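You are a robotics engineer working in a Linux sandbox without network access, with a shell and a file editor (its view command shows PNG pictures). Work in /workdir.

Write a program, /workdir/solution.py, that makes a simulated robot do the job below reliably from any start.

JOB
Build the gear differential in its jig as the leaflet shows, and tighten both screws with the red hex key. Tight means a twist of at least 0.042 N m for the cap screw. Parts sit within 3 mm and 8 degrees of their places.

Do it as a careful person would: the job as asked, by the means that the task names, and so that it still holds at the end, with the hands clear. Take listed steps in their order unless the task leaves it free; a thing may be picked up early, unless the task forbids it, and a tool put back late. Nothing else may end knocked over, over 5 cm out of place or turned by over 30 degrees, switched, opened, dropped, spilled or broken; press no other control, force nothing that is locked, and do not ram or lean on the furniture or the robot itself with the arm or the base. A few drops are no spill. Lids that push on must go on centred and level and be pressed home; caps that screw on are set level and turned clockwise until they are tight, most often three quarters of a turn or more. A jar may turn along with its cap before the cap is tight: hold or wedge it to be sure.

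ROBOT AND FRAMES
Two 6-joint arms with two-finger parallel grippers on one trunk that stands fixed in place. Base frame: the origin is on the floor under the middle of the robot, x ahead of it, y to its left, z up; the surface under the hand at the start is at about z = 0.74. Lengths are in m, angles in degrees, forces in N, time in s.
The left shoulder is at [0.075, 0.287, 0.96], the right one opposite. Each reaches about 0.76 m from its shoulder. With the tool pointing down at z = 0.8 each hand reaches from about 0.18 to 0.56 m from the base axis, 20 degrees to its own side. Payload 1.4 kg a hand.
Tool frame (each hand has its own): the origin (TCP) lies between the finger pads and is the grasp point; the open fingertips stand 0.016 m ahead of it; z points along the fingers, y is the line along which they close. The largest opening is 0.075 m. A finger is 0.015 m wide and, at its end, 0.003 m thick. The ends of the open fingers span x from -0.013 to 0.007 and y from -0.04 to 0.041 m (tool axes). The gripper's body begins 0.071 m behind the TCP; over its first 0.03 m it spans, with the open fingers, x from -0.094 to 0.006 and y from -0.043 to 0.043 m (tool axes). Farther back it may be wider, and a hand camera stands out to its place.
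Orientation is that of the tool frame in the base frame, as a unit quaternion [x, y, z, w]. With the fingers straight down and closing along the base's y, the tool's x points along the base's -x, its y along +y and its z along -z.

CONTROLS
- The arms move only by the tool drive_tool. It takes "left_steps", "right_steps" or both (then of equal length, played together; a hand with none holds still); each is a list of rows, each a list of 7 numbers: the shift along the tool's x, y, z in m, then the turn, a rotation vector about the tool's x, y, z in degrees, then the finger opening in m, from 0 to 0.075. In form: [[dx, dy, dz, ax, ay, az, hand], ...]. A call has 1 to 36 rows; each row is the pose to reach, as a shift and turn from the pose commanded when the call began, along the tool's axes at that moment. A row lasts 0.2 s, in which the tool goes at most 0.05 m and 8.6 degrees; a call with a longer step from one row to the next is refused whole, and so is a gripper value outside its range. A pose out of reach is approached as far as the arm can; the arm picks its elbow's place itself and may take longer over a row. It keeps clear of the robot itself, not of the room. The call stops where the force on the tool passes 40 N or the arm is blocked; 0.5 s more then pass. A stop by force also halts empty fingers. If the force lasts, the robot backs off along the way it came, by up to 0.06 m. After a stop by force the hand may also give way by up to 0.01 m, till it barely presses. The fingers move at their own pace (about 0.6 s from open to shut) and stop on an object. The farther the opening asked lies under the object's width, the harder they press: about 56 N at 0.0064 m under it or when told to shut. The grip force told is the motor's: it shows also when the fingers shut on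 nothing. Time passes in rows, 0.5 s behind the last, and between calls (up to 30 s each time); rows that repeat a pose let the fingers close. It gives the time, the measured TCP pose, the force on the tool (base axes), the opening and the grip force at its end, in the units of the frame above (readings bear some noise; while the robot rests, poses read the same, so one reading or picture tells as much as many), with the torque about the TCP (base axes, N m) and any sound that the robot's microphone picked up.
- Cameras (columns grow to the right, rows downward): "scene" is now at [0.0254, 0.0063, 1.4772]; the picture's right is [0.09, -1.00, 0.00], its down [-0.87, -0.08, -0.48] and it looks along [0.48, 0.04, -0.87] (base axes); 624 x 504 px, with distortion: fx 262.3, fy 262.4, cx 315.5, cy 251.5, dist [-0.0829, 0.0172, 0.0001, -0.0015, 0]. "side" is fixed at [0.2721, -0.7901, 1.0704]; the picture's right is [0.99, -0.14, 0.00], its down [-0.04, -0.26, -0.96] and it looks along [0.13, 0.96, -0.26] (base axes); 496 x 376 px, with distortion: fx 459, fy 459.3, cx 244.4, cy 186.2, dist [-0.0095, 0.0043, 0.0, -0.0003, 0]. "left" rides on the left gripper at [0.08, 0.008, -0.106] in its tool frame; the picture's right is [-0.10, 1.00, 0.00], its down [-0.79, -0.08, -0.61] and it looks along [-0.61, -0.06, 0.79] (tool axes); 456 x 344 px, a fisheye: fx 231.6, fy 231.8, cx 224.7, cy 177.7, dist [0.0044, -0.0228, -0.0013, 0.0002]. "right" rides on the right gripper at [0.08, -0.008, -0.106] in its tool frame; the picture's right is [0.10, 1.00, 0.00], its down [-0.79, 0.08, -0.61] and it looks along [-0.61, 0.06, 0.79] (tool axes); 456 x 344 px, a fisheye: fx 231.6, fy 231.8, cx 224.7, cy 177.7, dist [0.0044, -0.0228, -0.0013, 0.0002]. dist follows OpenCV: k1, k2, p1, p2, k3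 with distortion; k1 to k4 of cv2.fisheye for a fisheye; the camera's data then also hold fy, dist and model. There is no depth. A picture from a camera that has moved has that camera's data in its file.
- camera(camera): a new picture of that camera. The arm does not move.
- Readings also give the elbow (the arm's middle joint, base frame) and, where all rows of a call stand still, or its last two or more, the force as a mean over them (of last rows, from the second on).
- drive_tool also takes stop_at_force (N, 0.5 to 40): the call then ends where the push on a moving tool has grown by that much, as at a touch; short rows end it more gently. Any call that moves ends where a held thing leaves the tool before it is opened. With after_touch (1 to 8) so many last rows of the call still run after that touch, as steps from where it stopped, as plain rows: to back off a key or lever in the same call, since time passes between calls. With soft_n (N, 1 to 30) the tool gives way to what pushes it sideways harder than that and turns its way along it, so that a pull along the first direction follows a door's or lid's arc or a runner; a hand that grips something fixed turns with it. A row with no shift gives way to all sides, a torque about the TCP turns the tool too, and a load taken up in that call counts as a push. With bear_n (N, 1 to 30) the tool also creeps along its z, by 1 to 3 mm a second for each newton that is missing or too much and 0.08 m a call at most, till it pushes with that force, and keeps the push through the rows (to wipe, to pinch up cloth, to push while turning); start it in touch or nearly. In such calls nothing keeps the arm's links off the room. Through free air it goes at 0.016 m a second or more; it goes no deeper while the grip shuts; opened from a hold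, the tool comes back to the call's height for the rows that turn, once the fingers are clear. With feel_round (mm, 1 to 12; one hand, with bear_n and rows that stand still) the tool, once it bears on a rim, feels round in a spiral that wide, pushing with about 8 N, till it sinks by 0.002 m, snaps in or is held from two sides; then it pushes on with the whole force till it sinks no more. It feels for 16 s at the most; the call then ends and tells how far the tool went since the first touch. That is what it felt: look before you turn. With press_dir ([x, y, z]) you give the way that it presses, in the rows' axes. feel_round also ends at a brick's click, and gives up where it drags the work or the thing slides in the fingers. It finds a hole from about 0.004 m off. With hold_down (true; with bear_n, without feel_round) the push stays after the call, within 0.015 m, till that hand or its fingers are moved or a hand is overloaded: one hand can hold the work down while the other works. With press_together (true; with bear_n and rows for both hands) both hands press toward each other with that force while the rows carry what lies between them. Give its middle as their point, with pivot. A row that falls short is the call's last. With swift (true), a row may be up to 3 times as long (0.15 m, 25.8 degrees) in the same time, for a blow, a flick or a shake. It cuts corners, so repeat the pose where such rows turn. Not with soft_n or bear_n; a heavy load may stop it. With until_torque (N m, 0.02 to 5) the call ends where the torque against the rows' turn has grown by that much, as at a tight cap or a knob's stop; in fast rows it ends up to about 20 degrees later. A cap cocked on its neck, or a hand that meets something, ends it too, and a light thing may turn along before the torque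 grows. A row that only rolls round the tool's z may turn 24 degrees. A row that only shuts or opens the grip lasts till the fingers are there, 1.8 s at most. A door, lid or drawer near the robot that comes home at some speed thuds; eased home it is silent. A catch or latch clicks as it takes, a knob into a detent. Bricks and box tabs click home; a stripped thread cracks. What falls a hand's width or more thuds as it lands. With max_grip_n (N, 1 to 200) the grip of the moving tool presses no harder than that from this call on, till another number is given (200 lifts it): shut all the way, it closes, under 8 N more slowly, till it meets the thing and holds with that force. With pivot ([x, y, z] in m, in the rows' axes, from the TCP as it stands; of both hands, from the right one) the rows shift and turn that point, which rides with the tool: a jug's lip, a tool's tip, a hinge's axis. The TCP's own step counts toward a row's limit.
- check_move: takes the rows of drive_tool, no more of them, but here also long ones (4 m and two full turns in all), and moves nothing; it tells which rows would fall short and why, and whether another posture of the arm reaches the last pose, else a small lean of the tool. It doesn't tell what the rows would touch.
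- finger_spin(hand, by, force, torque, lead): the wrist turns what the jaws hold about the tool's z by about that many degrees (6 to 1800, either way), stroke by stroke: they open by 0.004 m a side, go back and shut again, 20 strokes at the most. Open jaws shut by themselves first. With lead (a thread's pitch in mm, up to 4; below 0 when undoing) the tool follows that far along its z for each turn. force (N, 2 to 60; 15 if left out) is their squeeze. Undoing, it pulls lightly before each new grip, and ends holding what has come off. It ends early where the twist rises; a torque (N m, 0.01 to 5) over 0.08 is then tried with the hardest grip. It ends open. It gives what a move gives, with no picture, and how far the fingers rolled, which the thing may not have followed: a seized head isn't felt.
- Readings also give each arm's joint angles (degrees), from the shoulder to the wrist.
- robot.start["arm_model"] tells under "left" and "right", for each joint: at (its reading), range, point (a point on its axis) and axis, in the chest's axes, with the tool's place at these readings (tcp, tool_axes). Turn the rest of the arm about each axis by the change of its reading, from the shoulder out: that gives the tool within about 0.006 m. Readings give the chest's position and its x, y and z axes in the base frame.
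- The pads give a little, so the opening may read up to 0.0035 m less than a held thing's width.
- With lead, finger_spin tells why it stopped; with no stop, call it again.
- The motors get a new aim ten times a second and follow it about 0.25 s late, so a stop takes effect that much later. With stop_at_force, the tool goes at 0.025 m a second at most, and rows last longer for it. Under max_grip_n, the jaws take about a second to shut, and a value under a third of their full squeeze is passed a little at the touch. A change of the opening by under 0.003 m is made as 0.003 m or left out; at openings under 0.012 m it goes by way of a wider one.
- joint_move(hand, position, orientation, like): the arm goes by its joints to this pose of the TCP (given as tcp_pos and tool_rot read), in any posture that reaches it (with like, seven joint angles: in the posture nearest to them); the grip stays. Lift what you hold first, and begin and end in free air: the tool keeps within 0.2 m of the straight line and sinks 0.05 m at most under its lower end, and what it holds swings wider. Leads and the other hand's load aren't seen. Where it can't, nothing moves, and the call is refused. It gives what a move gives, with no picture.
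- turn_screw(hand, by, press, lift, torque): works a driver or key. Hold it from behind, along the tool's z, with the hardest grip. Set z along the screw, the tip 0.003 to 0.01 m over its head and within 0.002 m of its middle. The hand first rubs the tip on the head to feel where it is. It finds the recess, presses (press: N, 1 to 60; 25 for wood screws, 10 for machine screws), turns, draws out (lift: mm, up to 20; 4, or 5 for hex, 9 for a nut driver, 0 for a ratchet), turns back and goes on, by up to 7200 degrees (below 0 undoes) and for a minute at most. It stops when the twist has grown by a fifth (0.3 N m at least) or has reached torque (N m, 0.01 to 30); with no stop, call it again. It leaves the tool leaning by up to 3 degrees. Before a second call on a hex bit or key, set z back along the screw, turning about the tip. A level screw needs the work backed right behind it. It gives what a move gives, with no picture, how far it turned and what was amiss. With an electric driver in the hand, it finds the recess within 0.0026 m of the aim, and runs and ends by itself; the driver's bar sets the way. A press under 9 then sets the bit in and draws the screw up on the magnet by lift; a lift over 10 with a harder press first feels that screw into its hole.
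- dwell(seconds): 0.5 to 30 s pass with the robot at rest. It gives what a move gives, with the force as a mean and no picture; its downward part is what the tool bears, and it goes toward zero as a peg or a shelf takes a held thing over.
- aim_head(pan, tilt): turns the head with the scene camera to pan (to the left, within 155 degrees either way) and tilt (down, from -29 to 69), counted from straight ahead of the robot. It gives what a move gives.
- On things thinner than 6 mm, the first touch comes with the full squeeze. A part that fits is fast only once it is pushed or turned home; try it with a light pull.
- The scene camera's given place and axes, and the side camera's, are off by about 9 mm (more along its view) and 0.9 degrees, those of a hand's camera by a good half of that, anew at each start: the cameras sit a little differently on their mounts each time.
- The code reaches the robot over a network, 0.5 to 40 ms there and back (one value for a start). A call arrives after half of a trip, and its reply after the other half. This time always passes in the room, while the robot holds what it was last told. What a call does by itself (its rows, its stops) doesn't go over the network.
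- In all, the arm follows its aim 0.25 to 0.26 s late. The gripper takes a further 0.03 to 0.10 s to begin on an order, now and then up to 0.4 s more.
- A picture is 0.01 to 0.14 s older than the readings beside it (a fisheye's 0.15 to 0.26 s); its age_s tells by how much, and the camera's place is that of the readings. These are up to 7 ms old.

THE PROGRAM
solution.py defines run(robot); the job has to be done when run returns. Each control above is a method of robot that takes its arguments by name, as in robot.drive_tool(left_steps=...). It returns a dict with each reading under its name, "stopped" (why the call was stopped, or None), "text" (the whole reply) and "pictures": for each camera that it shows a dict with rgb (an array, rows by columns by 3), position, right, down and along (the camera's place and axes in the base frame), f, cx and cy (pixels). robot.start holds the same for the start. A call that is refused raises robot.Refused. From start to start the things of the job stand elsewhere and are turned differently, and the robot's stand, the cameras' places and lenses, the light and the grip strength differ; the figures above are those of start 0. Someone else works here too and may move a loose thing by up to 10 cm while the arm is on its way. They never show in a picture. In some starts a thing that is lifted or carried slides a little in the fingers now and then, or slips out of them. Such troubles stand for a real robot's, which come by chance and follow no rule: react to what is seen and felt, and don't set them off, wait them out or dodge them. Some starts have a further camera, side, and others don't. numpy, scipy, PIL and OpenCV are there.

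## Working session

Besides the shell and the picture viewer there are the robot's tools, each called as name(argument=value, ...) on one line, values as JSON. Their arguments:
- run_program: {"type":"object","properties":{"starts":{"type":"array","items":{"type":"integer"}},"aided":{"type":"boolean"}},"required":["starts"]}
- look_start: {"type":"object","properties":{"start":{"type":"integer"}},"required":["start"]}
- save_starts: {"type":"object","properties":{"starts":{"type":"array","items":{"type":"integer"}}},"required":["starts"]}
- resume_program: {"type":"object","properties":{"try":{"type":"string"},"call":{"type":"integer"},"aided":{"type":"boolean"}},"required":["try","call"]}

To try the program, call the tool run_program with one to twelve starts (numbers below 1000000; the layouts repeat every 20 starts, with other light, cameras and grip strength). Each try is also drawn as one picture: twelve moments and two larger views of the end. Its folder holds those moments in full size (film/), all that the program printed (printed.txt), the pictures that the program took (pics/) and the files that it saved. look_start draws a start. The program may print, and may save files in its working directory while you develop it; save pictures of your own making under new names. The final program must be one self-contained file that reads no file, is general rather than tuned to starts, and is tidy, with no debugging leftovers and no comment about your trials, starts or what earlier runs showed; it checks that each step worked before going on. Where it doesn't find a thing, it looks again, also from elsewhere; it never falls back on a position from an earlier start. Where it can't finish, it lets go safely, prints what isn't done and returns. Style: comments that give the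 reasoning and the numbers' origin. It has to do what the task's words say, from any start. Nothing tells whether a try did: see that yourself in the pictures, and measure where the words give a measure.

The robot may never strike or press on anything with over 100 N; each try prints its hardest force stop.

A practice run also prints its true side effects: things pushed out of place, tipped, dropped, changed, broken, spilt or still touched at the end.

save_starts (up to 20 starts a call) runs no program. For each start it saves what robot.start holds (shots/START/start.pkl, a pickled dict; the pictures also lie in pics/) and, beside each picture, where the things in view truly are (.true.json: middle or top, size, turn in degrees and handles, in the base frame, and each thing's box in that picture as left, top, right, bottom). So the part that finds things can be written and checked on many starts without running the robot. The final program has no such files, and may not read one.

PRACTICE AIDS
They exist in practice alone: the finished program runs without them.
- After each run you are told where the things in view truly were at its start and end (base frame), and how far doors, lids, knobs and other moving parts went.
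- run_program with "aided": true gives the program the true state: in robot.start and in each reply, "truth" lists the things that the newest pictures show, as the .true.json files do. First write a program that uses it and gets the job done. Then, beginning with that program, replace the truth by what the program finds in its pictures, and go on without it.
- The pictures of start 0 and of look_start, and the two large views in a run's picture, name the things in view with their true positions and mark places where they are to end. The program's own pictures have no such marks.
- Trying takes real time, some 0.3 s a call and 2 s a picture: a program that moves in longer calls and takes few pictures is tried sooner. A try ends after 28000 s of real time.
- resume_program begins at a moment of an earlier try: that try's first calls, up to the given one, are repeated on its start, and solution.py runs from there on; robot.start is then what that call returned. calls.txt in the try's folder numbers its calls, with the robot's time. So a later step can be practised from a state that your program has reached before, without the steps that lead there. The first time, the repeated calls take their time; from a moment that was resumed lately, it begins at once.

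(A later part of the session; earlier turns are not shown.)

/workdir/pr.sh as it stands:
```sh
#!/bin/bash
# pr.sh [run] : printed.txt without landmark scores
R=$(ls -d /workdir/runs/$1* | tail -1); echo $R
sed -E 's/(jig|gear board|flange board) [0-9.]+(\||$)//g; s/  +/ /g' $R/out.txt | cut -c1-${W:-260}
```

```bash
cd /workdir; for s in 41 42; do W=210 ./pr.sh 031_start$s | grep -v "spot\|pose\|settle" | head -70; done
```

```text
/workdir/runs/031_start41
marks [(array([357.5, 31.7]), np.float64(0.7)), (array([355. , 247.6]), np.float64(0.4)), (array([ 345.2, -178.5]), np.float64(5.6))]
marks [(array([352.4, 31.3]), np.float64(0.8)), (array([349.3, 242.4]), np.float64(0.7)), (array([ 339.2, -174.7]), np.float64(5.5))]
 look 9 left flange board 0.90 
 look 11 left flange board 0.91 
 look 13 left jig 0.84 
 look 15 left jig 0.93 
 look 17 left gear board 0.98 
 look 20 right gear board 0.85 
 look 22 right gear board 0.90 
 look 24 right jig 0.84 
 look 26 right jig 0.96 
 look 28 right flange board 0.86 
 THING key found 0.70 [ 397.6 -228.8 793.5] tilt 1 yaw 95 | truth [-0.6 0.8 1.5] tilt 1 yaw -30
 THING case found 0.94 [245.4 127.7 761.7] tilt 0 yaw 81 | truth [-0.4 0.3 0.3] tilt 0 yaw 81
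 THING gasket found 1.07 [ 290.2 -144.1 757.2] tilt 0 yaw 5 | truth [-0.2 0.1 0.8] tilt 0 yaw -85
 THING bearing found 1.02 [ 282.8 -215.1 759.8] tilt 0 yaw -1 | truth [0.2 0.1 0.2] tilt 0 yaw -85
 THING ring found 1.18 [ 460.6 -131.5 750.2] tilt 1 yaw 13 | truth [ 0.4 -0.5 -0.2] tilt 0 yaw 102
 THING cross found 0.76 [459.9 141.7 747.8] tilt 7 yaw 55 | truth [0.1 0.3 0.2] tilt 5 yaw 54
 THING lower sun found 0.98 [364.1 384.4 759.5] tilt 0 yaw -1 | truth [-0.1 -0.4 -0.5] tilt 0 yaw 28
 THING upper sun found 0.96 [409.9 285. 766.4] tilt 180 yaw 59 | truth [ 0.1 -0. 0.6] tilt 180 yaw -90
 THING cup found 0.80 [269.8 192.2 759.1] tilt 0 yaw 145 | truth [ 0.2 -0.2 -0.1] tilt 0 yaw 57
 THING first screw found 1.22 [ 293.2 -259.4 755.4] tilt 0 yaw -1 | truth [-0.2 0.4 1.6] tilt 0 yaw -130
 THING second screw found 1.22 [ 359.8 -134.6 755.9] tilt 0 yaw -1 | truth [ 0.2 -0.4 1.1] tilt 0 yaw -175
=== CHECKPOINT stock call 29 t 62.8 real 201 cpu 79 MB 293
 look 31 left case 0.63 [ 0.3 0.3 0.1 0.4 -0.3 0.1] v1.3 m1 
 look 33 left case 0.70 [ 0.5 0. -0.9 -0.2 0.1 -0.1] v0.8 m1 
 look 35 left case 0.68 [ 0.1 -0.2 -0.6 -0.1 0. -0. ] v0.6 m1 
 THING case found 0.97 [245.4 127.8 761.8] tilt 0 yaw 81 | truth [-0.4 0.2 0.2] tilt 0 yaw 81
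plan case left 0.12 [-45. 23. 128. 28. 2. 8.] [-44. 47. 79. 54. 2. 0.] 0.07 lean 0 [ 0. -0. 8.]
 look 37 left case 0.63 [ 0.2 -0.3 -1.1 -0.6 -0.3 -0.2] v1.3 m1 
 look 39 left case 0.66 [ 0.2 -0.1 -0.4 0.1 0.1 -0.1] v0.8 m1 
 look 41 left case 0.61 [ 0.3 -0.2 -0.3 0.1 0.1 0.2] v0.8 m1 
 look 46 left case 0.63 [ 0.1 -0.2 -0.1 0.1 0.1 0.1] v0.8 m1 
gripped 0.0531 [-0.3 -0.2 -0.5 -0.1 -0.1 -0.2]
 look 48 left case 0.61 [-0. -0.1 -0.1 0.2 -0.1 0.2] v1.8 m0 
 look 50 left jig 0.89 
 watch 0.61 0.61 moved 0.1 [ 0.2 -0.2 -0.3 0. -0.2 0.1]
in hand 0.0531 [-0. -0.1 -0.4 -0.3 0.2 -0.4]
 look 52 left flange board 0.96 
 watch 0.70 0.72 moved 0.2 [ 0. -0.2 -0.2 -0.1 -0. -0. ]
 look 54 left flange board 0.96 
 watch 0.68 0.68 moved 0.1 [-0.1 -0.1 -0.1 -0.1 0.1 -0.1]
 look 61 left flange board 0.95 
 watch 0.70 0.71 moved 0.2 [-0.1 -0.2 -0.2 -0.1 0.1 -0.1]
 hover [ 0.3 0.1 16.3 0.1 0. 0.1]
 short [ 0.9 -0.6 0.4 -0.1 -0.1 0.2] [-0.5 0.1 -0.9]
 short [ 0.9 -0.6 0.4 -0.1 -0.1 0.2] [-0.5 0.1 -0.9]
 short [ 0.9 -0.6 0.4 -0.1 -0.1 0.2] [-0.5 0.1 -0.9]
 look 69 left case 0.73 [ 0.6 -0.2 -0.3 -0. 0.1 -0.1] v1.4 m1 
 look 71 left case 0.80 [ 0. -0.2 -0.3 0. -0. 0.1] v0.7 m1 
 inspect 0: 0.76 [ 0.1 -0.1 -0.1 -0. 0. -0. ]
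 inspect 4: 0.76 [ 0.1 -0.1 -0.1 -0. 0. -0. ]
 inspect 9: 0.76 [ 0.1 -0.1 -0.1 -0. 0. 0. ]
 inspect 14: 0.21 [ 1.6 -0.5 8.1 -0.4 -7.7 -4.2]
 THING case placed [355.5 19.8 790.3] tilt 0 yaw 90 | truth [-0.5 0.2 0.7] tilt 0 yaw 90
=== CHECKPOINT case call 71 t 169.8 real 357 cpu 95 MB 293
 look 73 left lower sun 0.02 [ 0.2 -0.1 0. 0. 0.1 -0. ] v1.7 m0 
 look 75 left lower sun 0.01 [-0. 0.1 0.1 -0. 0. -0. ] v1.9 m0 
 look 77 left lower sun 0.00 [ 0. 0. 0. -0. 0. -0.] v1.7 m0 
 look 79 left gear board 0.89 
 look 81 left gear board 0.94 
 look 83 left flange board 0.96 
 look 85 left gear board 0.96 
 THING lower sun found 0.94 [421.3 412.3 759. ] tilt 180 yaw 179 | truth [-0.3 -0.3 -0. ] tilt 180 yaw -159
 look 87 left lower sun 0.74 [ 0.1 0.1 -0.2 0.2 -0.3 0. ] v1.5 m0 
 look 89 left lower sun 0.72 [ 0.1 0.8 0.1 0.3 0.3 -0. ] v2.0 m1 UNSTEADY
 look 91 left lower sun 0.81 [ 0.2 -0.5 0.2 -0.1 0.1 -0.1] v1.3 m1 
 THING lower sun found 0.98 [421.4 412.4 758.9] tilt 180 yaw 179 | truth [-0.4 -0.4 0.1] tilt 180 yaw -159
no grip on the lower sun; trying again
/workdir/runs/031_start42
marks [(array([370.6, -16.8]), np.float64(0.8)), (array([354.6, 189.2]), np.float64(-2.7)), (array([ 381.9, -233.6]), np.float64(2.8))]
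marks [(array([368.7, -16.5]), np.float64(0.9)), (array([352.5, 187.8]), np.float64(-2.7)), (array([ 379.8, -231.8]), np.float64(2.7))]
 look 9 left flange board 0.82 
 look 11 left flange board 0.88 
 look 13 left jig 0.85 
 look 15 left jig 0.87 
 look 17 left gear board 0.91 
 look 20 right gear board 0.92 
 look 22 right gear board 0.91 
 look 24 right jig 0.81 
 look 26 right jig 0.95 
 look 28 right flange board 0.78 
 THING case found 0.94 [256. 288. 761.3] tilt 0 yaw 46 | truth [ 0. -0. 0.7] tilt 0 yaw 46
 THING gasket found 1.11 [ 315.4 -202.7 757.2] tilt 0 yaw 2 | truth [ 0.6 -0.3 0.8] tilt 0 yaw -88
 THING bearing found 0.96 [ 304.6 -273.3 759.8] tilt 0 yaw -1 | truth [0.4 0.3 0.2] tilt 0 yaw -88
 THING ring found 1.11 [ 430.5 -202.1 758. ] tilt 1 yaw 43 | truth [ 0.5 0.1 -0. ] tilt 0 yaw 43
 THING cross found 0.92 [398.8 151.1 756.9] tilt 12 yaw 44 | truth [ 0.2 -0.1 1.1] tilt 12 yaw 133
 THING lower sun found 0.95 [346.7 261.9 766.6] tilt 0 yaw -1 | truth [0.3 0.1 0.4] tilt 0 yaw 3
 THING upper sun found 0.93 [400.5 225.1 765.9] tilt 180 yaw 179 | truth [-0.5 -0.1 1.1] tilt 180 yaw -94
 THING cup found 0.76 [235.7 177.2 747.2] tilt 90 yaw 84 | truth [ 0.3 -0.2 0.8] tilt 88 yaw -96
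 THING first screw found 1.23 [ 318. -321.8 755.7] tilt 0 yaw -1 | truth [ 1. -0.2 1.3] tilt 0 yaw 89
 THING second screw found 0.91 [ 378. -139.9 747.8] tilt 0 yaw -1 | truth [-0. -0.1 1.2] tilt 0 yaw -110
 look 31 left flange board 0.89 
 look 33 left flange board 0.94 
route left 47 -1.5 [0.025 0.025]
 look 35 left flange board 0.96 
 look 37 left gear board 0.95 
 look 39 left gear board 0.89 
route left 47 -2.4 [0.025 0.025]
 look 41 left gear board 0.97 
route left 47 -2.4 [0.025 0.025]
 look 43 left jig 0.90 
 look 46 right gear board 0.94 
 look 48 right gear board 0.97 
 look 50 right gear board 0.95 
 look 52 right flange board 0.79 
 look 54 right flange board 0.87 
 look 56 right flange board 0.96 
 look 58 right jig 0.89 
 THING key found 0.65 [ 420.1 -291.9 793.3] tilt 1 yaw 167 | truth [-1.1 -1.1 1.7] tilt 0 yaw -29
=== CHECKPOINT stock call 59 t 151.5 real 294 cpu 87 MB 419
 look 61 left case 0.64 [ 0.6 -0.4 -0.3 0. -0.3 -0.3] v1.5 m1 
 look 63 left case 0.65 [-0. 0. 0. 0.2 0.1 0. ] v1.0 m0 
 look 65 left case 0.63 [ 0.5 -0.2 -0.4 -0.1 -0.1 -0. ] v0.9 m1 
 THING case found 0.94 [256.3 287.8 761.2] tilt 0 yaw 46 | truth [-0.3 0.2 0.8] tilt 0 yaw 46
plan case left 0.23 [-15. 9. 149. 22. 0. 58.] [-47. 55. 63. 60. 1. -18.] 0.07 lean 0 [0. 0. 8.]
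 look 67 left case 0.64 [-0.5 -0.1 0.2 0.2 0.1 0.2] v1.4 m1 
 look 69 left case 0.60 [ 0.2 0.1 -0. 0. -0. -0. ] v0.9 m0 
 look 71 left case 0.58 [ 0.1 -0. 0.2 -0. 0.1 0.1] v0.8 m1 
 look 80 left case 0.55 [-0. 0.2 0.2 0. -0. -0.1] v0.9 m0 
gripped 0.0533 [-0.2 0.1 -0. -0.1 -0.1 0.1]
 look 86 left case 0.47 [ 0. -0.1 -0. -0. -0.1 0.1] v1.8 m0 
 look 88 left gear board 0.95 
 watch 0.52 0.52 moved 0.2 [ 0.2 -0.6 -0.5 -0.4 -0.2 0.1]
in hand 0.0533 [-0.2 -0. 0. -0.1 -0.2 0. ]
 look 90 left flange board 0.94 
 watch 0.70 0.71 moved 0.2 [ 0.4 -0.3 -0.4 -0.1 -0.3 -0.1]
 look 92 left flange board 0.94 
 watch 0.68 0.69 moved 0.1 [-0.1 0. 0. 0.1 0.1 -0. ]
 look 101 left flange board 0.95 
 watch 0.69 0.70 moved 0.1 [-0. -0. -0.1 0.1 0. -0. ]
 hover [ 0.2 0.1 16.4 -1.1 -0.8 -0.1]
 short [-0. -0.7 -0.2 -0.3 -0.3 -0.2] [-0.1 1. -0.6]
 short [-0. -0.7 -0.2 -0.3 -0.3 -0.2] [-0.1 1. -0.6]
 short [-0. -0.7 -0.2 -0.3 -0.3 -0.2] [-0.1 1. -0.6]
 look 114 left case 0.68 [ 0.5 -0.6 -1. -0.1 0.1 -0.2] v1.4 m2 
 look 116 left case 0.79 [ 0. -0.3 -0.5 0.1 -0. -0.1] v0.7 m2 
 inspect 0: 0.73 [ 0.1 -0. -0.2 0.1 0. -0. ]
 inspect 4: 0.73 [ 0.1 -0. -0.2 0.1 0. -0. ]
```

View /workdir/runs/031_start44/film.png

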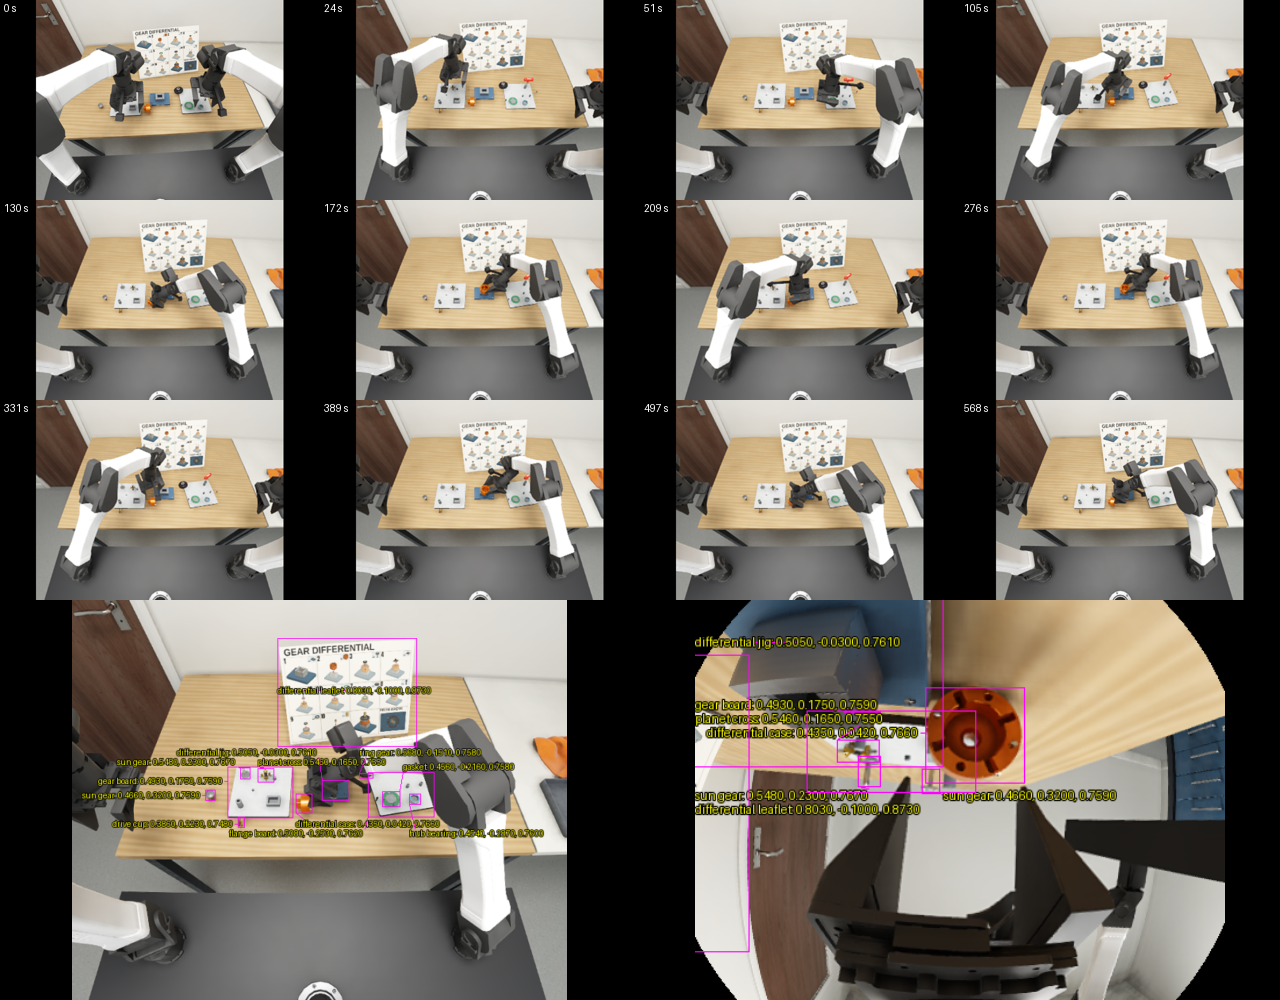

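```bash
cd /workdir && ls src && wc -l src/*.py && cat src/a_base.py src/b_shape.py src/c_models.py
```

```text
a_base.py
b_shape.py
c_models.py
d_view.py
dev.py
e_world.py
f_motion.py
g_cell.py
h_find.py
i_stock.py
j_handle.py
k_build.py
   138 src/a_base.py
   203 src/b_shape.py
    69 src/c_models.py
   222 src/d_view.py
    97 src/dev.py
   209 src/e_world.py
   164 src/f_motion.py
   179 src/g_cell.py
   328 src/h_find.py
   125 src/i_stock.py
   199 src/j_handle.py
   184 src/k_build.py
  2117 total
import itertools
import math

import numpy as np
import cv2
from scipy.spatial.transform import Rotation

RAD = math.pi / 180
X, Y, Z = np.eye(3)
norm = np.linalg.norm


def unit(v):
    v = np.asarray(v, float)
    return v / (norm(v, axis=-1, keepdims=True) + 1e-12)


def rot(v):
    """Rotation matrix of a rotation vector in radians."""
    return cv2.Rodrigues(np.asarray(v, float))[0]


def rotvec(R):
    return Rotation.from_matrix(R[:3, :3]).as_rotvec()


def frame(p=(0, 0, 0), R=None):
    T = np.eye(4)
    T[:3, 3] = p
    if R is not None:
        T[:3, :3] = R
    return T


def inv(T):
    return frame(-T[:3, :3].T @ T[:3, 3], T[:3, :3].T)


def apply(T, pts):
    return np.asarray(pts, float) @ T[:3, :3].T + T[:3, 3]


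def rx(a):
    c, s = math.cos(a), math.sin(a)
    return np.array([[1, 0, 0], [0, c, -s], [0, s, c]])


def ry(a):
    c, s = math.cos(a), math.sin(a)
    return np.array([[c, 0, s], [0, 1, 0], [-s, 0, c]])


def rz(a):
    c, s = math.cos(a), math.sin(a)
    return np.array([[c, -s, 0], [s, c, 0], [0, 0, 1]])


def wrap(a, period=2 * math.pi):
    return (a + period / 2) % period - period / 2


def nudge(T, d):
    """T shifted by d[:3] and turned about its own origin by d[3:], in the outer axes."""
    return frame(T[:3, 3] + d[:3], rot(d[3:6]) @ T[:3, :3])


def gap(A, B):
    """The d for which nudge(B, d) is A."""
    return np.r_[A[:3, 3] - B[:3, 3], rotvec(A[:3, :3] @ B[:3, :3].T)]


class Chain:
    """Kinematics of one arm, with the link lengths taken from the robot's arm model.

    Joint vectors are in radians and mirrored for the left arm, so both arms share one set of
    formulas: azimuth, shoulder, elbow, wrist pitch, wrist swing (0 is straight) and roll.
    """

    def __init__(self, start, hand):
        m = start["arm_model"][hand]
        P, A = np.array(m["point"]), np.array(m["axis"])
        self.sign = np.array([1, 1, 1, 1, 1, 1] if A[0][2] > 0 else [-1, 1, 1, 1, -1, -1], float)
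        self.base = np.array([P[0][0], P[0][1], P[1][2]]) + np.round(start["chest position"], 3)
        wrist = P[5] + A[5] * np.linalg.lstsq(np.c_[A[5], -A[6]], P[6] - P[5], rcond=None)[0][0]
        self.l = np.round([norm((P[1] - P[0])[:2]), norm(P[3] - P[1]), norm(P[4] - P[3]), norm(wrist - P[4])], 4)
        self.tip = np.array(m["tool_axes"]) @ (np.array(m["tcp"]) - wrist)
        fore = P[4] - P[3]
        self.crank = (m["at"][1] + m["at"][3]) * RAD - math.atan2(norm(fore[:2]), fore[2])
        ends = np.array([self.joints(e) for e in np.array(m["range"]).T])
        self.lo, self.hi = ends.min(0), ends.max(0)

    def joints(self, reading):
        q = np.array(reading, float)[[0, 1, 3, 4, 5, 6]]
        q[4] -= 90
        return q * self.sign * RAD

    def reading(self, q):
        q = q / self.sign / RAD
        return [q[0], q[1], 0.0, q[2], q[3], q[4] + 90, q[5]]

    def links(self, q):
        """The tool's frame, and a point on and the direction of each joint's axis."""
        R1 = rz(q[0])
        out, side = R1[:, 0], R1[:, 1]
        pts = [self.base, self.base + self.l[0] * out]
        for length, a in zip(self.l[1:], (q[1], q[1] + q[2] - self.crank, q[1] + q[2] + q[3])):
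            pts.append(pts[-1] + length * (math.sin(a) * out + math.cos(a) * Z))
        R4 = R1 @ ry(q[1] + q[2] + q[3])
        R = R4 @ rx(q[4]) @ rz(q[5])
        return (frame(pts[4] + R @ self.tip, R), np.array(pts + [pts[4]]),
                np.array([Z, side, side, side, R4[:, 0], R[:, 2]]))

    def fk(self, q):
        return self.links(q)[0]

    def jacobian(self, q):
        T, pts, axes = self.links(q)
        return np.vstack([np.cross(axes, T[:3, 3] - pts).T, axes.T])

    def ik(self, T):
        """Elbow-up joints for the tool frame T (limits unchecked), or None beyond the arm's length."""
        R = T[:3, :3]
        w = T[:3, 3] - R @ self.tip - self.base
        az = math.atan2(w[1], w[0])
        S = rz(-az) @ R
        swing = -math.asin(max(-1, min(1, S[1, 2])))
        pitch = math.atan2(S[0, 2], S[2, 2]) % (2 * math.pi)
        roll = math.atan2(S[1, 0], S[1, 1])
        u = math.hypot(w[0], w[1]) - self.l[0] - self.l[3] * math.sin(pitch)
        v = w[2] - self.l[3] * math.cos(pitch)
        a, b = self.l[1:3]
        c = (u * u + v * v - a * a - b * b) / (2 * a * b)
        if abs(c) >= 1:
            return None
        bend = math.acos(c)
        q2 = math.atan2(u, v) - math.atan2(b * math.sin(bend), a + b * c)
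        q3 = bend + self.crank
        return np.array([az, q2, q3, pitch - q2 - q3, swing, roll])


# ---------------------------------------------------------------------------- solid models

MM = 0.001
# Typical picture colours of an upward face, when the table's wood is scaled to WOOD.
WOOD = (215, 183, 133)
PAINT = dict(wood=WOOD, white=(208, 208, 208), black=(28, 28, 28), dark=(58, 58, 62), finger=(55, 55, 55),
             grey=(160, 160, 164), shade=(85, 85, 90), steel=(170, 170, 172), blue=(98, 134, 168),
             navy=(35, 55, 80), orange=(235, 125, 30), rust=(185, 75, 8), hole=(70, 30, 8), brass=(190, 150, 65),
             gold=(185, 135, 35), green=(95, 175, 120), cyan=(110, 175, 205), red=(235, 65, 50))


class Cone:
    """A cylinder or frustum (mm) from z0 to z1 along the z of the frame `at`; `cut` removes material."""

    def __init__(self, paint, z0, z1, r0, r1=None, at=None, cut=False, edges=True):
        self.paint, self.cut, self.edges = paint, cut, edges
        self.z, self.r = np.array([z0, z1]) * MM, np.array([r0, r0 if r1 is None else r1]) * MM
        self.T = np.eye(4) if at is None else at
        self.slope = (self.r[1] - self.r[0]) / (self.z[1] - self.z[0])

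    def distance(self, pts):
        p = (pts - self.T[:3, 3]) @ self.T[:3, :3]
        side = np.hypot(p[..., 0], p[..., 1]) - self.r[0] - self.slope * (p[..., 2] - self.z[0])
        return np.maximum(side / math.hypot(1, self.slope), np.maximum(self.z[0] - p[..., 2], p[..., 2] - self.z[1]))

    def creases(self, step):
        for z, r in zip(self.z, self.r):
            n = 4 * max(2, round(r * math.pi / 2 / step))
            a = (np.arange(n) + 0.5) * 2 * math.pi / n
            yield (apply(self.T, np.c_[r * np.cos(a), r * np.sin(a), z + 0 * a]),
                   np.c_[-np.sin(a), np.cos(a), 0 * a] @ self.T[:3, :3].T)

    def limbs(self, eye, step):
        """Points on, and directions of, the two lines that outline the mantle as seen from `eye`."""
        e = (eye - self.T[:3, 3]) @ self.T[:3, :3]
        c = (self.r[0] + self.slope * (e[2] - self.z[0])) / (math.hypot(e[0], e[1]) + 1e-9)
        if abs(c) < 0.97:
            for s in (-1, 1):
                a = math.atan2(e[1], e[0]) + s * math.acos(c)
                yield along(*apply(self.T, np.c_[self.r * math.cos(a), self.r * math.sin(a), self.z]), step)

    def span(self, eye, rays):
        """Where the rays enter and leave."""
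        o, d = (eye - self.T[:3, 3]) @ self.T[:3, :3], self.T[:3, :3].T @ rays.T
        dz = d[2] + 1e-12
        s0, s1 = (self.z[0] - o[2]) / dz, (self.z[1] - o[2]) / dz
        r, dr = self.r[0] + self.slope * (o[2] - self.z[0]), self.slope * dz
        a = d[0] ** 2 + d[1] ** 2 - dr ** 2 + 1e-14
        b = o[0] * d[0] + o[1] * d[1] - r * dr
        disc = b * b - a * (o[0] ** 2 + o[1] ** 2 - r * r)
        root = np.sqrt(np.maximum(disc, 0))
        t0, t1 = (-b - root) / a, (-b + root) / a
        t0, t1 = np.where((a < 0) & (dr < 0), -9.0, t0), np.where((a < 0) & (dr > 0), 9.0, t1)
        return np.where(disc < 0, 9.0, np.maximum(t0, np.minimum(s0, s1))), np.minimum(t1, np.maximum(s0, s1))

    def normal(self, pts):
        p = (pts - self.T[:3, 3]) @ self.T[:3, :3]
        n = unit(p * [1, 1, 0]) - self.slope * Z
        n[p[:, 2] < self.z[0] + 1e-6], n[p[:, 2] > self.z[1] - 1e-6] = -Z, Z
        return unit(n) @ self.T[:3, :3].T


class Block:
    """A convex body with eight corners (mm): two quadrilaterals, joined corner to corner."""

    FACES = ((0, 1, 2, 3), (4, 5, 6, 7), (0, 1, 5, 4), (1, 2, 6, 5), (2, 3, 7, 6), (3, 0, 4, 7))
    EDGES = ((0, 1), (1, 2), (2, 3), (3, 0), (4, 5), (5, 6), (6, 7), (7, 4), (0, 4), (1, 5), (2, 6), (3, 7))

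    def __init__(self, paint, corners, at=None, cut=False, edges=True):
        self.paint, self.cut, self.edges = paint, cut, edges
        self.v = apply(np.eye(4) if at is None else at, np.array(corners) * MM)
        f = self.v[np.array(self.FACES)]
        n = unit(np.cross(f[:, 2] - f[:, 0], f[:, 3] - f[:, 1]) * 1e6)
        self.n = n * np.sign(((f.mean(1) - self.v.mean(0)) * n).sum(1))[:, None]
        self.d = (f.mean(1) * self.n).sum(1)

    def distance(self, pts):
        return (pts @ self.n.T - self.d).max(-1)

    def creases(self, step):
        return (along(self.v[i], self.v[j], step) for i, j in self.EDGES)

    def limbs(self, eye, step):
        return ()

    def span(self, eye, rays):
        speed = self.n @ rays.T + 1e-12
        t = (self.d - self.n @ eye)[:, None] / speed
        return np.where(speed < 0, t, -9.0).max(0), np.where(speed > 0, t, 9.0).min(0)

    def normal(self, pts):
        return self.n[(pts @ self.n.T - self.d).argmax(1)]


def along(a, b, step):
    n = max(1, round(norm(b - a) / step))
    return a + (b - a) * ((np.arange(n) + 0.5) / n)[:, None], np.tile(unit(b - a), (n, 1))


def box(paint, z0, z1, wx, wy, **more):
    return Block(paint, [(sx * wx / 2, sy * wy / 2, z) for z in (z0, z1)
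                         for sx, sy in ((-1, -1), (1, -1), (1, 1), (-1, 1))], **more)


def spot(x, y, z=0, turn=0):
    """The frame at (x, y, z) mm in axes turned about z by `turn` degrees."""
    return frame(rz(turn * RAD) @ np.array([x, y, z]) * MM, rz(turn * RAD))


class Shape:
    """Convex pieces laid over one another in order; a later piece overrides the earlier ones."""

    def __init__(self, pieces, step):
        self.pieces, self.step = pieces, step * MM
        self.solid = np.array([not p.cut for p in pieces])
        self.colour = np.array([PAINT[p.paint] for p in pieces], float)
        found = [(pts, tan, np.full(len(pts), i)) for i, p in enumerate(pieces) for pts, tan in p.creases(self.step)]
        pts, tan, owner = (np.concatenate(a) for a in zip(*found))
        hull = pts[self.solid[owner]]
        self.lo, self.hi = hull.min(0), hull.max(0)
        self.mid = (self.lo + self.hi) / 2
        self.radius = norm(hull - self.mid, axis=1).max() + self.step
        # A piece's edge is an edge of the whole only where there is both air and material round it.
        u = unit(np.cross(tan, [0.31, 0.53, 0.79]))
        v = np.cross(tan, u)
        filled = sum(self.distance(pts + 1e-4 * (math.cos(a) * u + math.sin(a) * v)) < 0 for a in np.arange(12) * 0.524)
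        keep = (filled > 0) & (filled < 12) & np.array([p.edges for p in pieces])[owner]
        self.pts, self.tan, self.owner = pts[keep], tan[keep], owner[keep]
        self.skin = pts[(filled > 0) & (filled < 12)]

    def distance(self, pts):
        """About how far the points are from the surface (negative inside)."""
        d = np.full(pts.shape[:-1], 9.0)
        for p in self.pieces:
            d = np.maximum(d, -p.distance(pts)) if p.cut else np.minimum(d, p.distance(pts))
        return d

    def outline(self, eye):
        found = [(pts, tan, np.full(len(pts), i)) for i, p in enumerate(self.pieces) if p.edges and not p.cut
                 for pts, tan in p.limbs(eye, self.step)]
        return [np.concatenate(a) for a in zip((self.pts, self.tan, self.owner), *found)]

    def cast(self, eye, rays):
        """The distance to the first surface along each ray (9 for a miss), and that surface's piece."""
        spans = np.array([p.span(eye, rays) for p in self.pieces])
        t0, t1 = spans[:, 0], spans[:, 1]
        t = np.where(t0 < t1, np.where(self.solid[:, None], t0, t1), 9.0)
        t[t < 0] = 9.0
        if not self.solid.all():
            inside, probe = np.zeros(t.shape, bool), t + 2e-6
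            for j, solid in enumerate(self.solid):
                hit = (t0[j] < probe) & (probe < t1[j])
                inside = inside | hit if solid else inside & ~hit
            t[~inside] = 9.0
        return t.min(0), t.argmin(0)

    def normals(self, pts, piece):
        n = np.zeros_like(pts)
        for i in np.unique(piece):
            n[piece == i] = self.pieces[i].normal(pts[piece == i]) * (1 if self.solid[i] else -1)
        return n


class Thing:
    """A shape at a place."""

    def __init__(self, name, shape, T=None):
        self.name, self.shape, self.T = name, shape, T

    def at(self, T):
        return Thing(self.name, self.shape, T)

    def distance(self, pts):
        return self.shape.distance((pts - self.T[:3, 3]) @ self.T[:3, :3])

    def centre(self):
        return apply(self.T, self.shape.mid)


TABLE = 0.74


def trace(things, eye, rays):
    """Depth, expected colour and index of the thing (-1 for the table) that each ray meets."""
    depth = np.where(rays[:, 2] < -0.02, (TABLE - eye[2]) / np.minimum(rays[:, 2], -0.02), 8.0)
    colour, which = np.tile(np.array(WOOD, float), (len(rays), 1)), np.full(len(rays), -1)
    for k, thing in enumerate(things):
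        shape, R = thing.shape, thing.T[:3, :3]
        to = thing.centre() - eye
        near = np.flatnonzero(rays @ to > math.sqrt(to @ to - shape.radius ** 2) if norm(to) > shape.radius
                              else np.ones(len(rays)))
        if len(near):
            o, d = (eye - thing.T[:3, 3]) @ R, rays[near] @ R
            t, piece = shape.cast(o, d)
            hit = t < depth[near]
            near, t, piece = near[hit], t[hit], piece[hit]
            # The light comes from above: walls look about two thirds as bright as tops.
            up = shape.normals(o + t[:, None] * d[hit], piece) @ R[2]
            depth[near], which[near] = t, k
            colour[near] = shape.colour[piece] * (0.68 + 0.32 * np.maximum(up, -0.5))[:, None]
    return depth, colour, which


def plate():
    return [box("black", 0, 7.8, 179, 179), box("white", 7.8, 7.85, 179, 179)]


def tube(x, y, top, outer, inner=0):
    at = spot(x, y)
    return [Cone("grey", 7.8, top, outer, at=at)] + [Cone("black", 9, top, inner, at=at, cut=True)] * (inner > 0)


def bolt_circle(paint, z0, z1, r, angles, cut=True):
    return [Cone(paint, z0, z1, r, at=spot(PITCH / MM, 0, 0, a), cut=cut) for a in angles]


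def planet(turn):
    at = frame(R=rz(turn * RAD) @ ry(90 * RAD))
    return [Cone("steel", 5, 24.5, 2, at=at), Cone("gold", 7.8, 13.9, 3.2, 7.2, at=at)]


# The kit's dimensions in mm, measured in close pictures. Each part's z is its axis, upward as it is built in;
# the jig and the boards have the base's axes when they stand square to the robot.
PITCH = 22.4 * MM  # radius of the circle of screw holes and dowels
KEY_TUBE = (55, -48)
SHAPES = {
    "jig": Shape([box("blue", 0, 15.2, 83, 118.8), box("grey", 15.2, 42.8, 42.9, 50.6),
                  box("shade", 15.2, 42.8, 20.2, 28.3, cut=True)], 2.5),
    "gear board": Shape(plate() + [box("grey", 7.8, 22.9, 31.3, 39.4, at=spot(-42.1, -42.1)),
                                   box("shade", 7.9, 22.9, 20.4, 28.6, at=spot(-42.1, -42.1), cut=True)]
                        + tube(-55.2, 55, 38.6, 8.4, 4.5) + tube(42, -38, 19.4, 5.5) + tube(0, 25, 13, 3.6), 3),
    "flange board": Shape(plate() + tube(*KEY_TUBE, 43.4, 7.9, 2.2) + tube(-8.1, -22, 22.6, 4.75, 2.4)
                          + tube(-8.1, -66, 22.6, 4.75, 2.4)
                          + [Cone("dark", 7.8, 16.5, 21.4, at=spot(-45, 45)), Cone("grey", 16.5, 19.3, 15.6, at=spot(-45, 45)),
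                             Cone("dark", 7.8, 16, 13.4, at=spot(-58, -25)), Cone("shade", 16, 19.1, 8.6, at=spot(-58, -25))], 3),
    "case": Shape([box("orange", 0, 14.5, 27.6, 19.6), Cone("orange", 14.5, 38.3, 27),
                   Cone("rust", 19.5, 38.3, 17.5, cut=True), Cone("hole", 0, 19.5, 4.4, cut=True)]
                  + [box("rust", 29.5, 38.3, 50.8, 5.2, at=spot(0, 0, 0, a), cut=True) for a in (45, 135)]
                  + bolt_circle("hole", 28, 38.3, 2.4, (0, 180)) + bolt_circle("steel", 38.3, 44, 1.75, (90, 270), False), 1.5),
    "sun": Shape([Cone("steel", 0, 1, 3, 4), Cone("steel", 1, 29.8, 4), Cone("grey", 29.8, 34.1, 14),
                  Cone("grey", 34.1, 38, 14, 7.2)], 1.2),
    "cross": Shape([box("dark", -3.6, 3.6, 10, 10)] + sum((planet(a) for a in (0, 90, 180, 270)), []), 1.2),
    "gasket": Shape([Cone("green", 0, 1.5, 27.1), Cone("green", 0, 1.5, 17.3, cut=True)]
                    + bolt_circle("hole", 0, 1.5, 2.1, (0, 90, 180, 270)), 1.5),
    "ring": Shape([Cone("dark", 0, 7.2, 28.8), Cone("dark", 7.2, 9.9, 17, 12), Cone("grey", 9.9, 21, 9.7),
                   Cone("black", 0, 21, 4.4, cut=True)] + bolt_circle("black", 0, 7.2, 2.1, (0, 90, 180, 270)), 1.5),
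    "bearing": Shape([Cone("steel", 0, 8, 15.9), Cone("cyan", 7.9, 8.02, 14.9), Cone("steel", 7.9, 8.04, 11.7),
                      Cone("shade", 0, 8.04, 10.5, cut=True)], 1.2),
    "cup": Shape([Cone("brass", 0, 22, 8), Cone("hole", 0, 22, 4.3, cut=True), box("hole", 13, 22, 17, 4.8, cut=True)], 1),
    "screw": Shape([Cone("black", 0, 14, 1.8), Cone("dark", 14, 18, 3.2)], 0.8),
    "key": Shape([Cone("steel", 0, 65, 1.75), Cone("red", 65, 78.4, 5.8), box("red", 78.4, 94, 54.5, 13.2)], 1.5),
}
# A finger's cross-sections from its tip back: tool z, back edge (x), inner and outer face (y from the gap).
FINGER = ((16, -6, 0, 2.7), (-10.3, -29.2, 0.8, 7.6), (-48.3, -62.8, 3.6, 23), (-54, -76, 3.8, 26.6))
FINGER_FRONT = 5.9


def finger_shape(opening, wider=None):
    """Both fingers at an opening, or all that they sweep from there to a wider one."""
    a, b = opening / MM / 2, (wider or opening) / MM / 2
    cuts = [[[(x, s * y, z) for x, y in ((FINGER_FRONT, a + inner), (FINGER_FRONT, b + outer), (back, b + outer), (back, a + inner))]
             for z, back, inner, outer in FINGER] for s in (1, -1)]
    return Shape([Block("finger", c[i] + c[i + 1]) for c in cuts for i in range(3)], 1.5)


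# The rest of the hand, a little oversize: slide rails, wrist motors, and the camera on its stalk.
PALM = Shape([box("finger", -101, -54, 102, 128, at=spot(-44, 0)), Cone("finger", -205, -101, 40, at=spot(-44, 0)),
              box("finger", -140, -112, 110, 30, at=spot(30, 0))], 6)
LENS = Shape([box("finger", -34, 3, 50, 50)], 6)
SHAPES["open"] = finger_shape(0.075)
```

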